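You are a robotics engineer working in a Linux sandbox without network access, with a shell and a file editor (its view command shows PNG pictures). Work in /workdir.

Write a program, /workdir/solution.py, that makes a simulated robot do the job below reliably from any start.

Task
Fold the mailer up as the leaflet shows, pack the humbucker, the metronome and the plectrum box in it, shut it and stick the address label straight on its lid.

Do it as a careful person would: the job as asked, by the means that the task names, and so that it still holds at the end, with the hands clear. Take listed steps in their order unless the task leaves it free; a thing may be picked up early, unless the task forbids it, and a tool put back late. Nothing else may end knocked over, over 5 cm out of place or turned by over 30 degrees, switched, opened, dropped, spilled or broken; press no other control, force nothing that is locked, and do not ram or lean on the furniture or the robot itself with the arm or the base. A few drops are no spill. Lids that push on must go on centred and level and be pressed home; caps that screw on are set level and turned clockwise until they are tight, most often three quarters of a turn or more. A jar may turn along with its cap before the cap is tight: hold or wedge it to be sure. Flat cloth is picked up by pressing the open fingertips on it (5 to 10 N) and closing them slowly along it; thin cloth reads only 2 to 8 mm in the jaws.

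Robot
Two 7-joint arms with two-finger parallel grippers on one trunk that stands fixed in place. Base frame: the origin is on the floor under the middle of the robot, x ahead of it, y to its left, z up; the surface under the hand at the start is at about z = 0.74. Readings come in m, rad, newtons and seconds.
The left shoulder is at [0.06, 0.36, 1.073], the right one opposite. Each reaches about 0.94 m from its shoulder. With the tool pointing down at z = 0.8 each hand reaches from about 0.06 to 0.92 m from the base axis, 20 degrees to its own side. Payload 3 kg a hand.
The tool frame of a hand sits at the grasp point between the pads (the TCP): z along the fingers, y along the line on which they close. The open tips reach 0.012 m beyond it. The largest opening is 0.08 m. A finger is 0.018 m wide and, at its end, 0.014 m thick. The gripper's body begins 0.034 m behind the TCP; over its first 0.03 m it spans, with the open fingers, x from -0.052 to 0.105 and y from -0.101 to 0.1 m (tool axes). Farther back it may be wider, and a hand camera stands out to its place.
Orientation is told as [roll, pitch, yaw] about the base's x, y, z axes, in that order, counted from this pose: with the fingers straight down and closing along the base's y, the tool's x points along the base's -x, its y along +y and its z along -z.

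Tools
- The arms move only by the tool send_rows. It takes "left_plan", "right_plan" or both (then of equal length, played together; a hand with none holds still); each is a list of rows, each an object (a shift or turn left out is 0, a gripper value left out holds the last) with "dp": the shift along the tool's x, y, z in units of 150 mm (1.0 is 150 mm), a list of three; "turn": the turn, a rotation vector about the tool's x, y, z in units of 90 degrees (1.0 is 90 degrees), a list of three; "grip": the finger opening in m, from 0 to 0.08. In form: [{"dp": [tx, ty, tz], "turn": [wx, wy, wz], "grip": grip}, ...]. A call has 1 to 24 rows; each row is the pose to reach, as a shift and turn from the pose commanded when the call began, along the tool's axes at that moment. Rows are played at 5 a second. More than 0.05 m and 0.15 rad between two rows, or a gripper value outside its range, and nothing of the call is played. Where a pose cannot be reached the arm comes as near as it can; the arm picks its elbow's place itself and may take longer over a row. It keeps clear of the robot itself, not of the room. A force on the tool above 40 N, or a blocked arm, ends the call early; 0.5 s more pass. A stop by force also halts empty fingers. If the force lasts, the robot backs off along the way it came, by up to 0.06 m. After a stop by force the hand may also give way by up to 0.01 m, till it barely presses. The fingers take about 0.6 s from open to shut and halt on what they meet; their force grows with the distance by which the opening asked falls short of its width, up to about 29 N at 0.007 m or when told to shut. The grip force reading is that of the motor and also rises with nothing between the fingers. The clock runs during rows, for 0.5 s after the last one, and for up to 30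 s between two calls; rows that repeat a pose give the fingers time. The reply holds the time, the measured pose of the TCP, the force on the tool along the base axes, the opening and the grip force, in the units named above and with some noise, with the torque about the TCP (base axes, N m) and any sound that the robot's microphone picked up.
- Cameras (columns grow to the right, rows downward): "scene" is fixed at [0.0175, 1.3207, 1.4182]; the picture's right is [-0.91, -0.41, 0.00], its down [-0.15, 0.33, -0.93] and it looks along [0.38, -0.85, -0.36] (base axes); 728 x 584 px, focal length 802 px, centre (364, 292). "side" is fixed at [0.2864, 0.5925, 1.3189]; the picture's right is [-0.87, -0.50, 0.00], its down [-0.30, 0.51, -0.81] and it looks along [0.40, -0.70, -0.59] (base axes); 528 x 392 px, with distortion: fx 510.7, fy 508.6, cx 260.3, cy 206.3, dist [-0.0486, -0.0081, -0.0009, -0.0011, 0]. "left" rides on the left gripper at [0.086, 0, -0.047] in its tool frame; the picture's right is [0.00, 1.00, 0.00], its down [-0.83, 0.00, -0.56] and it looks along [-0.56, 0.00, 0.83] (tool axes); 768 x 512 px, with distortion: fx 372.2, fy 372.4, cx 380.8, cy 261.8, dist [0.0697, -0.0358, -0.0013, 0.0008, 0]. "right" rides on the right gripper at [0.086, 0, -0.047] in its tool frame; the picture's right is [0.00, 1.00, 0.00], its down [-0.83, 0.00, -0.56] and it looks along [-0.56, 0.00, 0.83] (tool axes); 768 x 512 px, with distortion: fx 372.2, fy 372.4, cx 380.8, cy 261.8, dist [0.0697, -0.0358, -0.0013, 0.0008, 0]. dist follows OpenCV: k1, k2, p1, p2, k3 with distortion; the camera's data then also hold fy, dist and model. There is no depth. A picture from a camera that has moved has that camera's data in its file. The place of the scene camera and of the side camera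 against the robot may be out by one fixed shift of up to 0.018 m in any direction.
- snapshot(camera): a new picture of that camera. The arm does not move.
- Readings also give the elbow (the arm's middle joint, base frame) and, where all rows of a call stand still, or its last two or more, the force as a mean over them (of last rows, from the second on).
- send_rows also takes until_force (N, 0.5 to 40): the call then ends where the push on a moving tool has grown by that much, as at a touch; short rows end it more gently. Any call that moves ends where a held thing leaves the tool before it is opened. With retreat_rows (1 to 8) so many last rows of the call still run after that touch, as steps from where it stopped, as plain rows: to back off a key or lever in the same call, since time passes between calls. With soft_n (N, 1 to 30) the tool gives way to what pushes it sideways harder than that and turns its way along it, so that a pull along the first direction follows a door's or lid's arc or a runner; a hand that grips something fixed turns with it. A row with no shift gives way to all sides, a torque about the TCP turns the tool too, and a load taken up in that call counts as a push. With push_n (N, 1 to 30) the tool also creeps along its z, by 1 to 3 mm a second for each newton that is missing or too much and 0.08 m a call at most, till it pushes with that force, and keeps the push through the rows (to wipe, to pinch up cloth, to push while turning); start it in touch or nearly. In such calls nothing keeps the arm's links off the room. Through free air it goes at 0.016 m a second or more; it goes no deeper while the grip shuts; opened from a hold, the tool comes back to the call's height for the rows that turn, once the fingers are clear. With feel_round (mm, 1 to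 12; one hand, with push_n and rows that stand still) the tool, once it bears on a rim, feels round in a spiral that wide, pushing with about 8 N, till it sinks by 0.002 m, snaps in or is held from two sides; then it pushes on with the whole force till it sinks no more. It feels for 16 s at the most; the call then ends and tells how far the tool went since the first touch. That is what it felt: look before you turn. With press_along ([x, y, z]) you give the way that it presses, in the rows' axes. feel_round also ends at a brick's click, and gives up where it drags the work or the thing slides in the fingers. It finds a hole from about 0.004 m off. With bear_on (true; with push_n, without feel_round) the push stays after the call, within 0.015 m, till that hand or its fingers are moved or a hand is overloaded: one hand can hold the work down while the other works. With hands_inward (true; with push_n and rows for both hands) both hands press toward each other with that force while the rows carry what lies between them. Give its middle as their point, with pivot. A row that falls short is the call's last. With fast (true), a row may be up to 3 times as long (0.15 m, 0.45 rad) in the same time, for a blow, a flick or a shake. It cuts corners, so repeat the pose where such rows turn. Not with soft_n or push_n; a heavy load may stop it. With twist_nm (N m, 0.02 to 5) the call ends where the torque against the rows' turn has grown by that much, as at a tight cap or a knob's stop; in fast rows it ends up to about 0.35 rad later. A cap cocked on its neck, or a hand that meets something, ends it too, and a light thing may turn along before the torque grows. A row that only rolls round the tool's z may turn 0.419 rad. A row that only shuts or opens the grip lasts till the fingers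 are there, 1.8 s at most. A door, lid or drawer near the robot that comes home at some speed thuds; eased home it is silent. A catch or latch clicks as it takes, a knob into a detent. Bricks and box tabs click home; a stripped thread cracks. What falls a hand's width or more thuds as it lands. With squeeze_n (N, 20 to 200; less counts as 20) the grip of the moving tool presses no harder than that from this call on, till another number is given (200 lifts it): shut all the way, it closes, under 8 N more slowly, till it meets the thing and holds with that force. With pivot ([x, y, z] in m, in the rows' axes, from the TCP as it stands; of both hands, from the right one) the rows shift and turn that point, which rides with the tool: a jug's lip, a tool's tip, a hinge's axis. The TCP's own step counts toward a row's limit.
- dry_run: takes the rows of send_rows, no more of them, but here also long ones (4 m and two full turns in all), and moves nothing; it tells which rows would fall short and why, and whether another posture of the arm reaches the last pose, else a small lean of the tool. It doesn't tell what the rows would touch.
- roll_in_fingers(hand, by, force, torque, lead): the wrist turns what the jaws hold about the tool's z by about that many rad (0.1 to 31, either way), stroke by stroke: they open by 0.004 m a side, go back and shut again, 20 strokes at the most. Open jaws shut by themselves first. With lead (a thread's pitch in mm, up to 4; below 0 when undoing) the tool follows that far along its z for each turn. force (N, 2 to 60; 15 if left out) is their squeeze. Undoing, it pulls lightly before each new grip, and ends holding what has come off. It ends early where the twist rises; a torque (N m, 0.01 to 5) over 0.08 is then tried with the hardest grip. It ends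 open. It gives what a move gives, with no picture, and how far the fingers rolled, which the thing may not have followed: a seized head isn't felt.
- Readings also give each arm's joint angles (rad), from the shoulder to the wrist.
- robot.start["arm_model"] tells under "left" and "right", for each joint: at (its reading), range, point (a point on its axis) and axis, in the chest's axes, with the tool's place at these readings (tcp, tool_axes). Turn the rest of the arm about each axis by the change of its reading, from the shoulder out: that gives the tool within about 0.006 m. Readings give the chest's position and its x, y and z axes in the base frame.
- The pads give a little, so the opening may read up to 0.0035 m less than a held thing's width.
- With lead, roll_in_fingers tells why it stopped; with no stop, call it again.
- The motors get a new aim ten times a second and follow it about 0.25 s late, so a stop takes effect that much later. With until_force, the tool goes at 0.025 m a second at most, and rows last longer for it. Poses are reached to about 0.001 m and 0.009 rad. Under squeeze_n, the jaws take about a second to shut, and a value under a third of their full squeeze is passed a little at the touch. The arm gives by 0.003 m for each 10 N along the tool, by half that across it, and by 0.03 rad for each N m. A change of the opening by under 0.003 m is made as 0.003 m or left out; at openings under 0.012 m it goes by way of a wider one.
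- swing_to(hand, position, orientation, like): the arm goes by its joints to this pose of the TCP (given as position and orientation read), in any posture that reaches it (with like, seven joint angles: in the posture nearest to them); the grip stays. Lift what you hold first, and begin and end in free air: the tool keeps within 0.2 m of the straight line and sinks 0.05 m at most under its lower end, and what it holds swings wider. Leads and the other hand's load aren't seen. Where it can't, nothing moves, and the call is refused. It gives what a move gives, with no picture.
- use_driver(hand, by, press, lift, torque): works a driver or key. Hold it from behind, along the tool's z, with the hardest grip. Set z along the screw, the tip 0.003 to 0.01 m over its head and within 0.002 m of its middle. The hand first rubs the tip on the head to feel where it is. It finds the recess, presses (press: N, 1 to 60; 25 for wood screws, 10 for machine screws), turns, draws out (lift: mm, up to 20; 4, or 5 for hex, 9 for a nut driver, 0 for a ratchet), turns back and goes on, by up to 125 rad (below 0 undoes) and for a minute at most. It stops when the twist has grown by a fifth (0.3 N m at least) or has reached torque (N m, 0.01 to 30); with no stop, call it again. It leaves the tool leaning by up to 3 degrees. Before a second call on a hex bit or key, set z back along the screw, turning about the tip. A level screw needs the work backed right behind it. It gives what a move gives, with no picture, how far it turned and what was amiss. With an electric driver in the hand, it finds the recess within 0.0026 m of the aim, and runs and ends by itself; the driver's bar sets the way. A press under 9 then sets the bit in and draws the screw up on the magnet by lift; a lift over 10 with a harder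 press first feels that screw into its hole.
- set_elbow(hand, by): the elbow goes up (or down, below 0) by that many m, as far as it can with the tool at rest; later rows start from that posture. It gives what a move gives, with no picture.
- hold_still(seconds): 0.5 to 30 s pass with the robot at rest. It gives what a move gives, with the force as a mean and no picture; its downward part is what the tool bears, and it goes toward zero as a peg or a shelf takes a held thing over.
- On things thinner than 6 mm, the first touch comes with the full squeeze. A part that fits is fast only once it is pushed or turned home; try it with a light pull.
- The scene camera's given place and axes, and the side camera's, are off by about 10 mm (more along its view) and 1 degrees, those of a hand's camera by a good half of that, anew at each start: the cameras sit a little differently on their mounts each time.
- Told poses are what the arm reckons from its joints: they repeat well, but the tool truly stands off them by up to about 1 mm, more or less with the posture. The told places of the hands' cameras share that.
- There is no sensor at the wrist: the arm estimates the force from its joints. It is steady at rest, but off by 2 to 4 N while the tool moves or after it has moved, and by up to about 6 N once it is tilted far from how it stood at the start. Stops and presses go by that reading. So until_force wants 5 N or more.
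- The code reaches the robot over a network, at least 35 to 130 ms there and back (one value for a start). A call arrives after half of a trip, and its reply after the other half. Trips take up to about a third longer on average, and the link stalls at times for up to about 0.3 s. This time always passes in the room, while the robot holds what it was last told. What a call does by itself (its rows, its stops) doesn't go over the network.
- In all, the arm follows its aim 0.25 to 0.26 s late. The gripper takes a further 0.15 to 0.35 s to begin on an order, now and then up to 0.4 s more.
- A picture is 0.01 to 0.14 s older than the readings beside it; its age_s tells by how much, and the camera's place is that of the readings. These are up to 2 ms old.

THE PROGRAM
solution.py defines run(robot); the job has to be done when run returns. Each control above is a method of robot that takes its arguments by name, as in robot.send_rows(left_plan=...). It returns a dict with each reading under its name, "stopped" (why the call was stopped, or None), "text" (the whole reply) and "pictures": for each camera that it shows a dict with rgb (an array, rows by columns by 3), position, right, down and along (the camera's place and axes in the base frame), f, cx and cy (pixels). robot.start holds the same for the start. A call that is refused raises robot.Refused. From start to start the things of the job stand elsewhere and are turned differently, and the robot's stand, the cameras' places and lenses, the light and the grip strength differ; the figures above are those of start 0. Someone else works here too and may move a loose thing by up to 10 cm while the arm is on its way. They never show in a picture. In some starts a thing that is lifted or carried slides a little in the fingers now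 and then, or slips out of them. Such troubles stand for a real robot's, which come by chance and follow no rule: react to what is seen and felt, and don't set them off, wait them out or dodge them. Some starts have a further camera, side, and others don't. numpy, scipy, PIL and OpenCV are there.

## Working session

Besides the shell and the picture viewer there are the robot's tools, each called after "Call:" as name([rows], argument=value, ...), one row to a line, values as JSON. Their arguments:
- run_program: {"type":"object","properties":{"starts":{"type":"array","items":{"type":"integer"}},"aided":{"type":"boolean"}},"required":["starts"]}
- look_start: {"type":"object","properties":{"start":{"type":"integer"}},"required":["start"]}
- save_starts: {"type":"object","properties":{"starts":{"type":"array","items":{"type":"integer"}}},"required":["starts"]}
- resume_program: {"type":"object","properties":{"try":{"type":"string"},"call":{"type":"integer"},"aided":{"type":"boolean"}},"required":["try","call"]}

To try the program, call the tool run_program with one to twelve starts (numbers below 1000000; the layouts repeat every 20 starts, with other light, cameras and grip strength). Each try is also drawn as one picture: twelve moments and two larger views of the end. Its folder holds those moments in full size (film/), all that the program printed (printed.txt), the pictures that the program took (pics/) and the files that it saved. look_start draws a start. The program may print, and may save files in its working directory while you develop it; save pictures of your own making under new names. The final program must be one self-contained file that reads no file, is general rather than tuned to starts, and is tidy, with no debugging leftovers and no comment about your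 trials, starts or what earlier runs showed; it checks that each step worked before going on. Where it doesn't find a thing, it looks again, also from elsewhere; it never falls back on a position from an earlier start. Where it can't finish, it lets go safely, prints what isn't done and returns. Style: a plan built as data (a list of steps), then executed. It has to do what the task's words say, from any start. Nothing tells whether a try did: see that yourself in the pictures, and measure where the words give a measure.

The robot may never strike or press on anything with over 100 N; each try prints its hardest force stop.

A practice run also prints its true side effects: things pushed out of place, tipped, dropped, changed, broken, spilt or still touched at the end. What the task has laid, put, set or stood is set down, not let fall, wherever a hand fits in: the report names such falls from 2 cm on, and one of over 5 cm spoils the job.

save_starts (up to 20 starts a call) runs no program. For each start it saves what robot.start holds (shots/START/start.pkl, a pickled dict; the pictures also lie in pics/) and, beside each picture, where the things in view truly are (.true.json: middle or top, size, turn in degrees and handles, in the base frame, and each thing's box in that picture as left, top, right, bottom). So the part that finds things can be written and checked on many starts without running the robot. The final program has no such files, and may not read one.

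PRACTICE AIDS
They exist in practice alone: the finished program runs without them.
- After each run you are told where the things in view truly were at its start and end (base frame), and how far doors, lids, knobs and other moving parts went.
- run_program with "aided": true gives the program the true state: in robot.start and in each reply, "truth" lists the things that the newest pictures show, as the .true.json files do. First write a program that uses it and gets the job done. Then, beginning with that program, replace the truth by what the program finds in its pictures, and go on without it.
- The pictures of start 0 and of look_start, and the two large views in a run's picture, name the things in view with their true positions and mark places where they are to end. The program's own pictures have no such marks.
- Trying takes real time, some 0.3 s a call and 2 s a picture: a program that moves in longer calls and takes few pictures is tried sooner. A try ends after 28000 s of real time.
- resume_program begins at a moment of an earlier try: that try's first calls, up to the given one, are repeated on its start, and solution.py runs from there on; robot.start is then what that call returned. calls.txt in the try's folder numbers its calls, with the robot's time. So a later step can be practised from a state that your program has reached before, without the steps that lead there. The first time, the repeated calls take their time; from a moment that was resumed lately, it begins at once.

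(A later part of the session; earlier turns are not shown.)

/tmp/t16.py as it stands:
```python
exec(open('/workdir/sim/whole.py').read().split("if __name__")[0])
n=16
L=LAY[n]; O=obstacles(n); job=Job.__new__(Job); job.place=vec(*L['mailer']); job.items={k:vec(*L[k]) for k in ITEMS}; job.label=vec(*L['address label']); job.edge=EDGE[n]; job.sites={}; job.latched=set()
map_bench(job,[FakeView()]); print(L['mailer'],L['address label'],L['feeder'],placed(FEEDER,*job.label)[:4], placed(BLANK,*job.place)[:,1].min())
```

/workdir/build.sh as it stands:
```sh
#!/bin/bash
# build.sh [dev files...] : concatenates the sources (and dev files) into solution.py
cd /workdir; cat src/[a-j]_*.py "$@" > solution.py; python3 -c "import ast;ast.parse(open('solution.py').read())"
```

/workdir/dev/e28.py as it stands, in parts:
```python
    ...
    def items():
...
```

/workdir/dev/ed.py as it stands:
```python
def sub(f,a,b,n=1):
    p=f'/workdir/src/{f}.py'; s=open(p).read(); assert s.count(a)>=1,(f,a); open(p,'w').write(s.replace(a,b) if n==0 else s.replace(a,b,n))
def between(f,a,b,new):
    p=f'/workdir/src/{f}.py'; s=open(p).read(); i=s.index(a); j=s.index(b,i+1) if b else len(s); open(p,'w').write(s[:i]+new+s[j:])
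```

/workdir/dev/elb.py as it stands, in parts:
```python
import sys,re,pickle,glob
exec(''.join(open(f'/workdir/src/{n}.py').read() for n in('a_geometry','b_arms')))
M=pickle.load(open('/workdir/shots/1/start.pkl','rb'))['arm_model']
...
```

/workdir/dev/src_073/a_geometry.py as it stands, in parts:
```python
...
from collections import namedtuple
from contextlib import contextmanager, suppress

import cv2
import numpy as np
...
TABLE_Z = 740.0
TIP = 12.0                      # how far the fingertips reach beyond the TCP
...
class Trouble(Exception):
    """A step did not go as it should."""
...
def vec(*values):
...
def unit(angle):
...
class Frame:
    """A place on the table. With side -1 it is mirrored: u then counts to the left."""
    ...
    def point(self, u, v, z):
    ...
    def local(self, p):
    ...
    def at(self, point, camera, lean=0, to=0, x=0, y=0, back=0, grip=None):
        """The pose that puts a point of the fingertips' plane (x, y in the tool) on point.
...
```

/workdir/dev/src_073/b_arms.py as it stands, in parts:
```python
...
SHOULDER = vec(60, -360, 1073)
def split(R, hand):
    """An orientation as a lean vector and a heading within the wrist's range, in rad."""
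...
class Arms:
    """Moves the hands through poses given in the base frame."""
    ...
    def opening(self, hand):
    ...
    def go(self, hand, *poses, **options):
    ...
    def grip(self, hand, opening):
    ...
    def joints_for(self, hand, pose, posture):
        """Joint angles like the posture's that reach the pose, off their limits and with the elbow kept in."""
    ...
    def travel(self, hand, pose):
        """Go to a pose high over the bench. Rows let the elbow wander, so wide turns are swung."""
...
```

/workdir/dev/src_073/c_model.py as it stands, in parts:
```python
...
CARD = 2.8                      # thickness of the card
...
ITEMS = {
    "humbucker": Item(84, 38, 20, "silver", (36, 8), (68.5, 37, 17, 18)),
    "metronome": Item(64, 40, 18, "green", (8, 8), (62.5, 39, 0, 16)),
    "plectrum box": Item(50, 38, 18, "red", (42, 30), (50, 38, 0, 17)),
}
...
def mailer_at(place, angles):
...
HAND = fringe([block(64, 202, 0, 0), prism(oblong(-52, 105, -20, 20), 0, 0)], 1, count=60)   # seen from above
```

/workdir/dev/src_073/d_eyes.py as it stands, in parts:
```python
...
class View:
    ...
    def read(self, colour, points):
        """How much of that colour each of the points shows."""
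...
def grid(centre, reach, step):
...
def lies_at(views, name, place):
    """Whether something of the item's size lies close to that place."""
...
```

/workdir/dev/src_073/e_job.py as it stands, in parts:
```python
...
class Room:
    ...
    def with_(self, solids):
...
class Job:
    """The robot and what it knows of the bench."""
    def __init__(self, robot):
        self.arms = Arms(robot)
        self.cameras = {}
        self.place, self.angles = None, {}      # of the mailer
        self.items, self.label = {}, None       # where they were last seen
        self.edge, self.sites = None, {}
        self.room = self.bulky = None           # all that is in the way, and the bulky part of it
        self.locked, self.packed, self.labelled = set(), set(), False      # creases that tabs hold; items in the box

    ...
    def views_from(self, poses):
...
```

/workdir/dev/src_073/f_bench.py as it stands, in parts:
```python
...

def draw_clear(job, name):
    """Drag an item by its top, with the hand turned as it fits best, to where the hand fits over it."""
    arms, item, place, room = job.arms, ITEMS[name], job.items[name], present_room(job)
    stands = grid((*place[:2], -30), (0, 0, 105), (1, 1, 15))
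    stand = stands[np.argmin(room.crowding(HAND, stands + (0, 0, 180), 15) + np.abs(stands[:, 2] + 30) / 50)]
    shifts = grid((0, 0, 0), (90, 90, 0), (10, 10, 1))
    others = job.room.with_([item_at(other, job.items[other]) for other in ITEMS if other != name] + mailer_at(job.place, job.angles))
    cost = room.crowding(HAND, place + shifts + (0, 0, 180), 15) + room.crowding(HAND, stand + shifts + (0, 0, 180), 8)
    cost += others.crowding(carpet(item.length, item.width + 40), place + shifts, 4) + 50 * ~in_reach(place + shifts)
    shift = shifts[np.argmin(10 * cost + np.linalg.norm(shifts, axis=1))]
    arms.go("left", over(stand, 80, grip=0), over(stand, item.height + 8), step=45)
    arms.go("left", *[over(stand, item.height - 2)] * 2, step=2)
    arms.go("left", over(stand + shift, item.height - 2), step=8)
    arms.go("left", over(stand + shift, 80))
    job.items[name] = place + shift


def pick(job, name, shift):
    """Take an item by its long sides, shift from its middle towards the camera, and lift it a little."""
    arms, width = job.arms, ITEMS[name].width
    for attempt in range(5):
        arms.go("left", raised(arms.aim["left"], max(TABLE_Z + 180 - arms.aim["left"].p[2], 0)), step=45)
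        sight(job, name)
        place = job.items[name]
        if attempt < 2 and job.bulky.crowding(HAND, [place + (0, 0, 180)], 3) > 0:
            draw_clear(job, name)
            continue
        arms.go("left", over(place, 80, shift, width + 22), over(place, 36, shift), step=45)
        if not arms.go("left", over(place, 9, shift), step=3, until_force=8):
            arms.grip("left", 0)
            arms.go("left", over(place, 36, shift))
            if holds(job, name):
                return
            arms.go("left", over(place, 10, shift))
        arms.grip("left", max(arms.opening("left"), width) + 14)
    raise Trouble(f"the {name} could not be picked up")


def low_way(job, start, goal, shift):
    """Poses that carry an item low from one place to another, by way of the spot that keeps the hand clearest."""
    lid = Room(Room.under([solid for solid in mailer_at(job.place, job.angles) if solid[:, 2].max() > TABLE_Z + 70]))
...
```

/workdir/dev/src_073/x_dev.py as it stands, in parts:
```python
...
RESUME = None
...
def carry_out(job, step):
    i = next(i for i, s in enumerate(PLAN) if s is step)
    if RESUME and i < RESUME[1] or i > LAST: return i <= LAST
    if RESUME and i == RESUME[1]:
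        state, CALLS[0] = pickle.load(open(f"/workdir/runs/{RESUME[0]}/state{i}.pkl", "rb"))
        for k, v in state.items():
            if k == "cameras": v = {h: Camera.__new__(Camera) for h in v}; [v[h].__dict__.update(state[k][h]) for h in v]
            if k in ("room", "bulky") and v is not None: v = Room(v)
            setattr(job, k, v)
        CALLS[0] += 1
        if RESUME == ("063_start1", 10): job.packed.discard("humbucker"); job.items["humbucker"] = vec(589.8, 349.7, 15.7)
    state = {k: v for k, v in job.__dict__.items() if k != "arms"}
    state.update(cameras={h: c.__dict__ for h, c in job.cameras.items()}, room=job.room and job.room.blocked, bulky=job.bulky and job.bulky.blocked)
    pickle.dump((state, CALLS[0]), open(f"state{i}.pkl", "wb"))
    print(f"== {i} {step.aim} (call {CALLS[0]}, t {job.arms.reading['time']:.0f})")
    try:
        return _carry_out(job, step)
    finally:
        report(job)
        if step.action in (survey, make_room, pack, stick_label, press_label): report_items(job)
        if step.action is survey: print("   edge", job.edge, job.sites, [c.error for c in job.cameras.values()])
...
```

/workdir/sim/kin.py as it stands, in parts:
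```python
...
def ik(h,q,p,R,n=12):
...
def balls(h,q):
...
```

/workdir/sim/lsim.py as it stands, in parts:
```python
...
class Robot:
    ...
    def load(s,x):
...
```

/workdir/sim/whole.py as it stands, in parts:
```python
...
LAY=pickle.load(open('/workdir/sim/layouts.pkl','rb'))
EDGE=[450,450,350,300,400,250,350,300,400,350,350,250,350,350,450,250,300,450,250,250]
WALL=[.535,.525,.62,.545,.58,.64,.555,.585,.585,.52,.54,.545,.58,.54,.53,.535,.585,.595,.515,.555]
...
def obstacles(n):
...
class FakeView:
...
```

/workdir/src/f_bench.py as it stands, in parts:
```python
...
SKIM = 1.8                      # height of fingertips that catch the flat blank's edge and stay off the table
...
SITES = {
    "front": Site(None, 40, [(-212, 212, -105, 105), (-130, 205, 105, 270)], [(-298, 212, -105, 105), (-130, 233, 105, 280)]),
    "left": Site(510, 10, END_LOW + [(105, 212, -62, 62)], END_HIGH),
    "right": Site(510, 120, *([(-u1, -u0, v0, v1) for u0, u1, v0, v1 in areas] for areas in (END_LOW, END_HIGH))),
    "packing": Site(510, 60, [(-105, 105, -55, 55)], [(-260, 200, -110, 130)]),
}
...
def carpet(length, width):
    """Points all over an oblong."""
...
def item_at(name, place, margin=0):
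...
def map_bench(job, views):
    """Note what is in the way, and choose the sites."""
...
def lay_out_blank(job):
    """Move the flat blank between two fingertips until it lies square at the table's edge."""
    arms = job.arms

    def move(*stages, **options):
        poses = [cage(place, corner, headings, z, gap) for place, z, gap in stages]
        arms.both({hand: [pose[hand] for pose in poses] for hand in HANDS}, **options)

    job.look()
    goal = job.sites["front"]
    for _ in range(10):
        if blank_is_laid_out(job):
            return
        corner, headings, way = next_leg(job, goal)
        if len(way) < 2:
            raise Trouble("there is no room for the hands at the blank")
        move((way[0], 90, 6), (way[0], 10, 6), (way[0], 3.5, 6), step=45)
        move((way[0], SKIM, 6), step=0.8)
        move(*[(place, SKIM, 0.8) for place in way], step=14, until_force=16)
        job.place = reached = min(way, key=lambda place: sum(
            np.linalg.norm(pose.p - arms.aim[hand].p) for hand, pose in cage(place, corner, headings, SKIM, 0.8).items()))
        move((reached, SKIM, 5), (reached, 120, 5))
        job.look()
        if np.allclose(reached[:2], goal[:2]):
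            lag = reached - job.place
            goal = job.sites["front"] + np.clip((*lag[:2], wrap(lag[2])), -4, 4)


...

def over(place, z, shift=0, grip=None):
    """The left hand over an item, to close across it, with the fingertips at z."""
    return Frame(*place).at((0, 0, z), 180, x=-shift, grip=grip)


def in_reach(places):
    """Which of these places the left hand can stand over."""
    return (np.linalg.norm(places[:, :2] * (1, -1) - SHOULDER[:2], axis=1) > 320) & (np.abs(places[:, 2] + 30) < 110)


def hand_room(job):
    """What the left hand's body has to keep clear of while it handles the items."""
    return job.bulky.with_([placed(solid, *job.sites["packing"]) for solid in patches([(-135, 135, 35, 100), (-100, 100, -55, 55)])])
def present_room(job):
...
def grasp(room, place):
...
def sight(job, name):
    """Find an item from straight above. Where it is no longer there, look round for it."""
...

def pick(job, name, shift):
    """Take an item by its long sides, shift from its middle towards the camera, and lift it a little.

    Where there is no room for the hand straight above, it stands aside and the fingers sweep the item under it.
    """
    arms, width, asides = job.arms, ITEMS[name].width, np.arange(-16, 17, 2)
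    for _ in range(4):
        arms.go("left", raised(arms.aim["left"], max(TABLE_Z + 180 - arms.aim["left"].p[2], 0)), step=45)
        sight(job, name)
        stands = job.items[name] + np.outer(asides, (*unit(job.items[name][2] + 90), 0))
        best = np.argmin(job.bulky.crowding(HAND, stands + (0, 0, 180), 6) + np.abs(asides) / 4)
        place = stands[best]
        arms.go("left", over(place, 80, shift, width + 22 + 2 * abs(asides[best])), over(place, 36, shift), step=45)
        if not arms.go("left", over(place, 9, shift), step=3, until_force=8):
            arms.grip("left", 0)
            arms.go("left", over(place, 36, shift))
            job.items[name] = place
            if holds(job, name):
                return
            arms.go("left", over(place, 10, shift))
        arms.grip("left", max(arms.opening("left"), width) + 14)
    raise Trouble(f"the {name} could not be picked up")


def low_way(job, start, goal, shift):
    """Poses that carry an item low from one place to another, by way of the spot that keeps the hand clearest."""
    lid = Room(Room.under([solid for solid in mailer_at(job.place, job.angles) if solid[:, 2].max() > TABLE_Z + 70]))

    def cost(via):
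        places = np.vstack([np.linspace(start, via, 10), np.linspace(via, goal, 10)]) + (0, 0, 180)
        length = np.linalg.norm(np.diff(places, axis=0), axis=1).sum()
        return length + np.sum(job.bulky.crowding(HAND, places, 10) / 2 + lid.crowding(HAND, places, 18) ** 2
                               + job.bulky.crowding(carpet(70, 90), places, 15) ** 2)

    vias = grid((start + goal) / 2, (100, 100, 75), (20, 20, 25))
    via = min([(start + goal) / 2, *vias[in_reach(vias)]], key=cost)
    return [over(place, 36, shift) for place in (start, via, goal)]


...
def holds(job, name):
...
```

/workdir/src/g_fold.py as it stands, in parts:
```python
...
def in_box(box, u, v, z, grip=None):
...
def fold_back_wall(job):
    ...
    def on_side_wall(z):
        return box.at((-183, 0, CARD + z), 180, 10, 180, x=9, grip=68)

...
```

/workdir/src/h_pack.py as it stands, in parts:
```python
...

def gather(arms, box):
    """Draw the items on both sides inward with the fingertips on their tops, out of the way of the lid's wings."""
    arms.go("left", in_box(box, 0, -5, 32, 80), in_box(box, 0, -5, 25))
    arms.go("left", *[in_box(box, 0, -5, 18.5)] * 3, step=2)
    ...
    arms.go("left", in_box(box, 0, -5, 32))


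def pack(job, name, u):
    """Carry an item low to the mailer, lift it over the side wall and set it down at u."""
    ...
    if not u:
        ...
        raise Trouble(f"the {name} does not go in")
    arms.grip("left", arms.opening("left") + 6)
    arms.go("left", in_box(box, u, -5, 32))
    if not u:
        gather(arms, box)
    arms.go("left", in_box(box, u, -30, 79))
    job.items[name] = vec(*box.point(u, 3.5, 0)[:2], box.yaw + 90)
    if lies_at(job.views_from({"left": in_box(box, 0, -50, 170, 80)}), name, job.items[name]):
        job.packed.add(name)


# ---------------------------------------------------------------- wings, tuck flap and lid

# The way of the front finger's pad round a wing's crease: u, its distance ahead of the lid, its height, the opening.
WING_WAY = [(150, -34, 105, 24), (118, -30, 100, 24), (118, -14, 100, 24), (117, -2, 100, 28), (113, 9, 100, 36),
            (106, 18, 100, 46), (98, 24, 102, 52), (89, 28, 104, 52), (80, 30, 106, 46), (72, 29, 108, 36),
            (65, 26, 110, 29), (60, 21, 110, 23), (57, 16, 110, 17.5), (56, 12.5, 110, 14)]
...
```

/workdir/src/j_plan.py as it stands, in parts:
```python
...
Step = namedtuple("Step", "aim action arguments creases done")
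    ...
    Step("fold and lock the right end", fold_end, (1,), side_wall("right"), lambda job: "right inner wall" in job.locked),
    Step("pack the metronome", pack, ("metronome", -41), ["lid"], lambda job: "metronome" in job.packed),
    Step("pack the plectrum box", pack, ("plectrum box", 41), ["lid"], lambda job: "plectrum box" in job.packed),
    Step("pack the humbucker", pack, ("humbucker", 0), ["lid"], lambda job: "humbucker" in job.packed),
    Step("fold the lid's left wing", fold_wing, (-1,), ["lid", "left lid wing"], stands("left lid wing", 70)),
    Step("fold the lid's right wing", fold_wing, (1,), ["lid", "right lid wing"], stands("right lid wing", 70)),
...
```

```bash
cd /workdir; rm -rf dev/src_074; cp -r src dev/src_074; python3 - <<'E'
exec(open('dev/ed.py').read())
sub('g_fold','box.at((-183, 0, CARD + z)','box.at((-201, 0, CARD + z)')
sub('f_bench','[(-298, 212, -105, 105), (-130, 233, 105, 280)]','[(-316, 212, -105, 105), (-130, 233, 105, 280)]')
sub('f_bench','[(-260, 200, -110, 130)]','[(-260, 260, -110, 130), (-230, 230, 130, 185)]')
sub('f_bench','move((reached, SKIM, 5), (reached, 120, 5))','move(*[(reached, SKIM, 6)] * 3, (reached, 12, 6), (reached, 120, 6))')
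between('f_bench','def over(','def in_reach','''def over(place, z, shift=0, grip=None):
    """The left hand over an item, to close across it, with the fingertips at z.

    Close to the shoulder the hand can only point down when it is low, so higher up it keeps farther out.
    """
    pose = Frame(*place).at((0, 0, z), 180, x=-shift, grip=grip)
    out = pose.p[:2] - SHOULDER[:2] * (1, -1)
    pose.p[:2] += out * max(np.interp(z, (36, 80), (0, 300)) / np.linalg.norm(out) - 1, 0)
    return pose


''')
between('f_bench','def pick(','def low_way','''def draw_clear(job, name):
    """Take an item by its ends and slide it to where the hand fits across it."""
    arms, item, place, room = job.arms, ITEMS[name], job.items[name], present_room(job)
    turned, shifts = grasp(room, place + (0, 0, 90)), grid((0, 0, 0), (90, 90, 0), (10, 10, 1))
    others = [item_at(other, job.items[other]) for other in ITEMS if other != name] + mailer_at(job.place, job.angles)
    cost = sum(room.crowding(HAND, stand + shifts + (0, 0, 180), 12) for stand in (place, turned))
    cost += job.room.with_(others).crowding(carpet(item.length, item.width + 40), place + shifts, 4)
    cost += 50 * ~in_reach((place + shifts) * (1, 1, 0))
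    shift = shifts[np.argmin(10 * cost + np.linalg.norm(shifts, axis=1))]
    arms.travel("left", over(turned, 170, grip=80))
    arms.go("left", over(turned, 80), over(turned, 36), step=45)
    if not arms.go("left", over(turned, 11), step=3, until_force=8):
        arms.grip("left", 0)
        arms.go("left", over(turned, 14), over(turned + shift, 14), over(turned + shift, 11.5), step=10)
        arms.grip("left", arms.opening("left") + 14)
        job.items[name] = place + shift


def pick(job, name, shift):
    """Take an item by its long sides, shift from its middle towards the camera, and lift it a little.

    Where there is little room for the hand straight above, it stands aside and the fingers sweep the item under it.
    """
    arms, width, asides = job.arms, ITEMS[name].width, np.arange(-12, 13, 2)
    for attempt in range(5):
        rise(arms)
        sight(job, name)
        stands = job.items[name] + np.outer(asides, (*unit(job.items[name][2] + 90), 0))
        crowding = job.bulky.crowding(HAND, stands + (0, 0, 180), 6)
        best = np.argmin(crowding + np.abs(asides) / 4)
        if crowding[best] > 4 and attempt < 2:
            draw_clear(job, name)
            continue
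        place = stands[best]
        arms.go("left", over(place, 80, shift, width + 22 + 2 * abs(asides[best])), over(place, 36, shift), step=45)
        if not arms.go("left", over(place, 9, shift), step=3, until_force=8):
            arms.grip("left", 0)
            arms.go("left", over(place, 36, shift))
            job.items[name] = place
            if holds(job, name):
                return
            arms.go("left", over(place, 10, shift))
        arms.grip("left", max(arms.opening("left"), width) + 14)
    raise Trouble(f"the {name} could not be picked up")


def rise(arms):
    """Take the left hand up from the items."""
    pose = arms.aim["left"]
    place, z = (*pose.p[:2], math.degrees(split(pose.R, "left")[3])), pose.p[2] - TIP - TABLE_Z
    if z < 160:
        arms.go("left", *[over(place, height) for height in (36, 80, 170) if height > z], step=45)


''')
between('h_pack','def gather','def pack','')
between('h_pack','    arms.grip("left", arms.opening("left") + 6)','# -----','''    arms.grip("left", arms.opening("left") + 6)
    arms.go("left", in_box(box, u, -5, 32), in_box(box, u, -30, 79), in_box(box, 0, -50, 170, 80))


def is_packed(job, name, u):
    box = job.box()
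    place = vec(*box.point(u, 3.5, 0)[:2], box.yaw + 90)
    if lies_at(job.views_from({"left": in_box(box, 0, -50, 170, 80)}), name, place):
        job.items[name] = place
    return job.items[name] is place


''')
between('j_plan','    Step("pack the metronome"','    Step("fold the lid\'s left wing"','''    *[Step("pack the " + name, pack, (name, u), ["lid"], partial(is_packed, name=name, u=u))
      for name, u in (("metronome", -41), ("plectrum box", 41), ("humbucker", 0))],
''')
sub('a_geometry','from contextlib import contextmanager, suppress\n','from contextlib import contextmanager, suppress\nfrom functools import partial\n')
sub('e_job','self.locked, self.packed, self.labelled = set(), set(), False      # creases that tabs hold; items in the box','self.locked, self.labelled = set(), False       # the creases that tabs hold')
sub('x_dev','''        if RESUME == ("063_start1", 10): job.packed.discard("humbucker"); job.items["humbucker"] = vec(589.8, 349.7, 15.7)\n''','')
E
grep -n "packed" src/*.py; ./build.sh src/x_dev.py; (python3 sim/plan20.py 0 1 2 3 4 5 6 7 8 9 > /tmp/p1.txt &  python3 sim/plan20.py 10 11 12 13 14 15 16 17 18 19 > /tmp/p2.txt; wait); cat /tmp/p1.txt /tmp/p2.txt
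```

```text
src/g_fold.py:300:    """Slide the open box back to where it is packed, if it has strayed."""
src/h_pack.py:31:def is_packed(job, name, u):
src/j_plan.py:21:    *[Step("pack the " + name, pack, (name, u), ["lid"], partial(is_packed, name=name, u=u))
src/j_plan.py:55:    print("Not done: " + ", ".join(step.aim for step in steps) if steps else "The mailer is packed, shut and labelled.")
0 f525,40(0) l520,10(0) r520,120(0) p520,60(0) | route 0 0 legs 2 |  ple>0 hum>0 met>0 1s
1 f525,40(0) l520,10(0) r520,120(0) p520,60(0) | route 0 0 legs 1 |  pick ple 7 ple>0 met>0 hum>0 1s
2 f425,40(0) l510,10(0) r510,120(0) p510,60(0) | route 0 0 legs 2 |  ple>0 met>0 hum>0 2s
3 f375,40(0) l500,10(0) r485,120(0) p510,60(0) | route 0 0 legs 1 |  met>0 ple>0 hum>0 1s
4 f475,40(0) l510,10(0) r510,120(0) p510,60(0) | route 0 0 legs 3 |  met>0 ple>0 hum>0 2s
5 f325,40(0) l500,5(0) r480,120(0) p510,60(0) | route 0 0 legs 2 |  met>0 ple>0 hum>0 CARRY met 0 9 [700. 220. -30.] [[693.0, 224.0, -30.0], [490.0, 293.0, 60.0], [480.0, 300.0, -0.0]] 1s
6 f425,40(0) l510,10(0) r510,120(0) p510,60(0) | route 0 0 legs 2 |  met>0 2s
7 f375,40(0) l460,10(0) r470,120(0) p500,60(0) | route 5 0 legs 2 |  pick ple 26 ple>0 hum>0 met>0 1s
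8 f475,40(0) l510,10(0) r510,120(0) p510,60(0) | route 0 0 legs 1 |  met>0 hum>0 ple>0 1s
9 f425,40(0) l510,10(0) r510,120(0) p510,60(0) | route 0 0 legs 3 |  hum>0 met>0 2s
10 f425,40(0) l510,10(0) r510,120(0) p510,60(0) | route 0 0 legs 1 |  ple>0 met>0 hum>0 1s
11 f325,40(0) l510,10(0) r470,120(0) p505,60(0) | route 0 0 legs 2 |  hum>0 met>0 ple>0 1s
12 f425,40(0) l510,-5(0) r510,120(0) p510,60(0) | route 0 0 legs 1 |  ple>0 hum>0 met>0 FINGERS hum 1 CARRY ple 0 7 [700. 250.  60.] [[696.0, 243.0, 60.0], [526.0, 334.0, 5.0], [480.0, 300.0, -0.0]] 1s
13 f425,40(0) l510,10(0) r510,120(0) p510,60(0) | route 0 0 legs 1 |  ple>0 met>0 hum>0 1s
14 f525,40(0) l520,10(0) r520,120(0) p520,60(0) | route 0 0 legs 1 |  ple>0 met>0 1s
15 f325,40(0) l510,10(0) r455,190(0) p470,65(0) | route 0 0 legs 3 |  met>0 hum>0 2s
16 f375,40(0) l510,10(0) r510,170(0) p510,60(0) | route 0 0 legs 4 |  pick ple 12 ple>0 pick met 11 met>0 hum>0 3s
17 f525,40(0) l520,10(0) r520,120(0) p520,60(0) | route 0 0 legs 2 |  met>0 hum>0 ple>0 3s
18 f325,40(0) l480,10(0) r480,120(0) p510,60(0) | route 0 0 legs 2 |  met>0 hum>0 1s
19 f325,40(0) l455,-20(0) r460,100(0) p480,60(0) | route 0 0 legs 1 |  ple>0 met>0 hum>0 1s
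```

```bash
cd /workdir; cat > /tmp/wk.py <<'E'
exec(open('/workdir/sim/whole.py').read().split("if __name__")[0])
from kin import *
st=pickle.load(open('/workdir/shots/1/start.pkl','rb'))
class R_: start=st
arms=Arms(R_)
def boxdist(c,frame,lo,hi):
    l=frame.local(c); d=np.maximum(np.maximum(lo-l,l-hi),0); return np.linalg.norm(d,axis=-1)
for n in range(20):
    L=LAY[n]; O=obstacles(n); job=Job.__new__(Job); job.place=vec(*L['mailer']); job.items={k:vec(*L[k]) for k in ITEMS}; job.label=vec(*L['address label']); job.edge=EDGE[n]; job.sites={}; job.locked=set()
    map_bench(job,[FakeView()]); job.place=job.sites['packing']; s=f'{n} {job.place} feeder {job.label}'
    for side in (1,-1):
        end=job.box(side); outside=end.at((200,30,190),180,82,grip=24)
        way=[end.at((u, 51.5 - ahead, z), 180, 82, y=-grip / 2, grip=grip) for u, ahead, z, grip in WING_WAY]
        q=arms.joints_for(end.hand,outside,'lean out'); best=(999,''); low=999; wall=999
        for p in [outside._replace(p=outside.p+(way[0].p-outside.p)*t) for t in np.linspace(0,1,6)]+way:
            q,e=ik(end.hand,q,p.p/1000,p.R,30); nm,c,r=balls(end.hand,q); c=c*1000; r=r*1000
            if side>0: d=boxdist(c,Frame(*job.label),vec(-62,-30,0),vec(62,112,77))-r; wall=min(wall,(c[:,1]-r+WALL[n]*1000).min())
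            else: P=O['pedals']; d=np.linalg.norm(np.maximum(np.maximum(P.min(0)-c,c-P.max(0)),0),axis=1)-r
            best=min(best,(round(d.min()),nm[d.argmin()])); low=min(low,(c[:,2]-r).min()-740)
        s+=f' | {end.hand} {best} low {low:.0f} wall {wall:.0f} e {e:.0e}'
    print(s)
print(q)
E
python3 /tmp/wk.py
```

```text
0 [520.  60. -90.] feeder [ 628. -329. -107.] | right (6, 'w') low 73 wall 91 e 8e-06 | left (144, 'w') low 73 wall 999 e 9e-06
1 [520.  60. -90.] feeder [ 647. -330. -109.] | right (10, 'w') low 73 wall 81 e 8e-06 | left (144, 'w') low 73 wall 999 e 9e-06
2 [510.  60. -90.] feeder [ 676. -323.  -82.] | right (15, 'w') low 73 wall 176 e 8e-06 | left (48, 'hand') low 73 wall 999 e 9e-06
3 [510.  60. -90.] feeder [ 454. -343.  -96.] | right (12, 'w') low 73 wall 101 e 8e-06 | left (39, 'w') low 73 wall 999 e 9e-06
4 [510.  60. -90.] feeder [ 523. -366. -119.] | right (14, 'w') low 73 wall 136 e 8e-06 | left (104, 'w') low 73 wall 999 e 9e-06
5 [510.  60. -90.] feeder [ 362. -435. -105.] | right (93, 'w') low 73 wall 196 e 8e-06 | left (16, 'w') low 73 wall 999 e 9e-06
6 [510.  60. -90.] feeder [ 483. -409.  -61.] | right (14, 'w') low 73 wall 111 e 8e-06 | left (68, 'w') low 73 wall 999 e 9e-06
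7 [500.  60. -90.] feeder [ 581. -386.  -61.] | right (12, 'w') low 73 wall 141 e 7e-06 | left (36, 'w') low 73 wall 999 e 9e-06
8 [510.  60. -90.] feeder [ 493. -454.  -56.] | right (23, 'w') low 73 wall 141 e 8e-06 | left (104, 'w') low 73 wall 999 e 9e-06
9 [510.  60. -90.] feeder [ 631. -321.  -90.] | right (6, 'w') low 73 wall 76 e 8e-06 | left (68, 'w') low 73 wall 999 e 9e-06
10 [510.  60. -90.] feeder [ 629. -360.  -70.] | right (12, 'w') low 73 wall 96 e 8e-06 | left (68, 'w') low 73 wall 999 e 9e-06
11 [505.  60. -90.] feeder [ 543. -342. -123.] | right (9, 'w') low 73 wall 101 e 7e-06 | left (23, 'w') low 73 wall 999 e 9e-06
12 [510.  60. -90.] feeder [ 587. -417.  -60.] | right (16, 'w') low 73 wall 136 e 8e-06 | left (52, 'hand') low 73 wall 999 e 9e-06
13 [510.  60. -90.] feeder [ 588. -298. -106.] | right (1, 'w') low 73 wall 96 e 8e-06 | left (68, 'w') low 73 wall 999 e 9e-06
14 [520.  60. -90.] feeder [ 591. -385. -107.] | right (13, 'w') low 73 wall 86 e 8e-06 | left (144, 'w') low 73 wall 999 e 9e-06
15 [470.  65. -90.] feeder [ 421. -349. -103.] | right (13, 'w') low 73 wall 96 e 7e-06 | left (34, 'w') low 73 wall 999 e 1e-05
16 [510.  60. -90.] feeder [ 423. -272.  -91.] | right (10, 'w') low 73 wall 141 e 8e-06 | left (24, 'w') low 73 wall 999 e 9e-06
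17 [520.  60. -90.] feeder [ 607. -364. -114.] | right (12, 'w') low 73 wall 151 e 8e-06 | left (144, 'w') low 73 wall 999 e 9e-06
18 [510.  60. -90.] feeder [ 423. -335.  -93.] | right (17, 'w') low 73 wall 71 e 8e-06 | left (31, 'w') low 73 wall 999 e 9e-06
19 [480.  60. -90.] feeder [ 371. -398.  -79.] | right (44, 'w') low 73 wall 111 e 7e-06 | left (32, 'w') low 73 wall 999 e 9e-06
[ 0.6  0.6 -0.5  2.3  1.8  1.7  0.4]
```

```bash
cd /workdir; python3 - <<'E'
exec(open('dev/ed.py').read())
sub('h_pack','180, 82,','180, 74,',0)
E
sed -i 's/180,82,/180,74,/; s/180, 82,/180, 74,/' /tmp/wk.py; python3 /tmp/wk.py | cut -c1-170 | awk 'NR%3==2'; cat sim/t16.py; (python3 sim/t16.py 13 > /tmp/p1.txt & python3 sim/t16.py 15 > /tmp/p2.txt; wait); cat /tmp/p1.txt /tmp/p2.txt
```

```text
1 [520.  60. -90.] feeder [ 647. -330. -109.] | right (33, 'w') low 85 wall 89 e 8e-06 | left (158, 'w') low 85 wall 999 e 9e-06
4 [510.  60. -90.] feeder [ 523. -366. -119.] | right (50, 'w') low 85 wall 144 e 8e-06 | left (115, 'hand') low 85 wall 999 e 9e-06
7 [500.  60. -90.] feeder [ 581. -386.  -61.] | right (41, 'w') low 85 wall 149 e 8e-06 | left (58, 'w') low 85 wall 999 e 9e-06
10 [510.  60. -90.] feeder [ 629. -360.  -70.] | right (40, 'w') low 85 wall 104 e 8e-06 | left (91, 'w') low 85 wall 999 e 9e-06
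13 [510.  60. -90.] feeder [ 588. -298. -106.] | right (22, 'w') low 85 wall 104 e 8e-06 | left (91, 'w') low 85 wall 999 e 9e-06
16 [510.  60. -90.] feeder [ 423. -272.  -91.] | right (29, 'w') low 85 wall 149 e 8e-06 | left (41, 'w') low 85 wall 999 e 9e-06
19 [480.  60. -90.] feeder [ 371. -398.  -79.] | right (72, 'w') low 85 wall 119 e 8e-06 | left (64, 'w') low 85 wall 999 e 9e-06
"""wings, lid in the replica from a packed box"""
import sys; exec(open('/workdir/sim/whole.py').read().split("if __name__")[0])
n=int(sys.argv[1]); LAY[n]=dict(LAY[n],mailer=(max(510,EDGE[n]+70),60,-90),**{k:(max(510,EDGE[n]+70)+3,60+dy,0) for k,dy in zip(ITEMS,(0,58,-57))}); lsim.LIFT=.003

R=lsim.Robot; rest={k:90 for k in PANELS}; rest.update({'lid':7,'tuck flap':0,'left lid wing':0,'right lid wing':0,'floor':0})
class Closed(R):
    def __init__(s,*a,**k): R.__init__(s,*a,rest=rest,**k)
lsim.Robot=Closed; world(n); lsim.Robot=R
job=Job(r); job.place=vec(*LAY[n]['mailer']); job.label=vec(*LAY[n]['address label']); job.angles={k:v for k,v in rest.items() if v}; job.edge=EDGE[n]
for side in(-1,1): job.arms.swing(job.box(side).hand,station(job.box(side)))
play(job,12,16)
== 12 fold the lid's left wing
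    True t=36 [510.2  59.  -90.6] fw90 bw91 l7 lfe90 lbe90 low90 lwt90 liw90 llw94 rfe90 rbe90 row90 rwt90 riw90 | [513.1  58.8  -0.7] [513.8 116.9  -0.7] [512.4   1.9  -0.7]
    !! watch lid+right:body 10.3
== 13 fold the lid's right wing
    True t=66 [510.4  60.1 -89.9] fw90 bw91 l7 lfe90 lbe90 low90 lwt90 liw90 llw94 rfe90 rbe90 row90 rwt90 riw90 rlw93 | [513.1  60.    0.1] [513.1 118.1   0.1] [513.1   3.    0.1]
    !! watch left:body+lid 10.1
== 14 crease the tuck flap
    True t=97 [510.6  60.1 -89.8] fw90 bw91 l7 tf24 lfe90 lbe90 low90 lwt90 liw90 llw94 rfe90 rbe90 row90 rwt90 riw90 rlw93 | [513.3  60.1   0.1] [513.2 118.1   0.1] [513.3   3.1   0.1]
== 15 fold the tuck flap
    True t=126 [510.6  60.1 -89.8] fw90 bw91 l7 tf46 lfe90 lbe90 low90 lwt90 liw90 llw94 rfe90 rbe90 row90 rwt90 riw90 rlw93 | [513.4  60.1   0.1] [513.3 118.1   0.1] [513.4   3.2   0.1]
== 16 shut the lid
    True t=166 [511.8  60.  -89.2] fw86 bw91 l89 tf89 lfe89 lbe90 low90 lwt90 liw90 llw94 rfe90 rbe90 row90 rwt90 riw90 rlw93 | [514.6  60.2   0.7] [513.9 118.    0.7] [515.2   3.4   0.7]
== 12 fold the lid's left wing
    True t=36 [510.2  59.  -90.6] fw90 bw91 l7 lfe90 lbe90 low90 lwt90 liw90 llw94 rfe90 rbe90 row90 rwt90 riw90 | [513.1  58.8  -0.7] [513.8 116.9  -0.7] [512.4   1.9  -0.7]
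    !! watch lid+right:body 10.3
== 13 fold the lid's right wing
    True t=66 [510.4  60.1 -89.9] fw90 bw91 l7 lfe90 lbe90 low90 lwt90 liw90 llw94 rfe90 rbe90 row90 rwt90 riw90 rlw93 | [513.2  60.    0. ] [513.1 118.1   0.1] [513.2   3.1   0.1]
    !! watch left:body+lid 7.1
== 14 crease the tuck flap
    True t=97 [510.6  60.1 -89.8] fw90 bw91 l7 tf24 lfe90 lbe90 low90 lwt90 liw90 llw94 rfe90 rbe90 row90 rwt90 riw90 rlw93 | [513.4  60.1   0.1] [513.3 118.    0.1] [513.4   3.1   0.1]
== 15 fold the tuck flap
    True t=126 [510.6  60.1 -89.8] fw90 bw91 l7 tf46 lfe90 lbe90 low90 lwt90 liw90 llw94 rfe90 rbe90 row90 rwt90 riw90 rlw93 | [513.4  60.1   0.1] [513.3 118.    0.1] [513.5   3.2   0.1]
== 16 shut the lid
    True t=166 [511.9  60.  -89.2] fw86 bw91 l89 tf89 lfe89 lbe90 low90 lwt90 liw90 llw94 rfe90 rbe90 row90 rwt90 riw90 rlw93 | [514.6  60.1   0.7] [514.  118.    0.7] [515.3   3.3   0.7]
```

```bash
cd /workdir; ./build.sh src/x_dev.py
```

```text
(no output)
```

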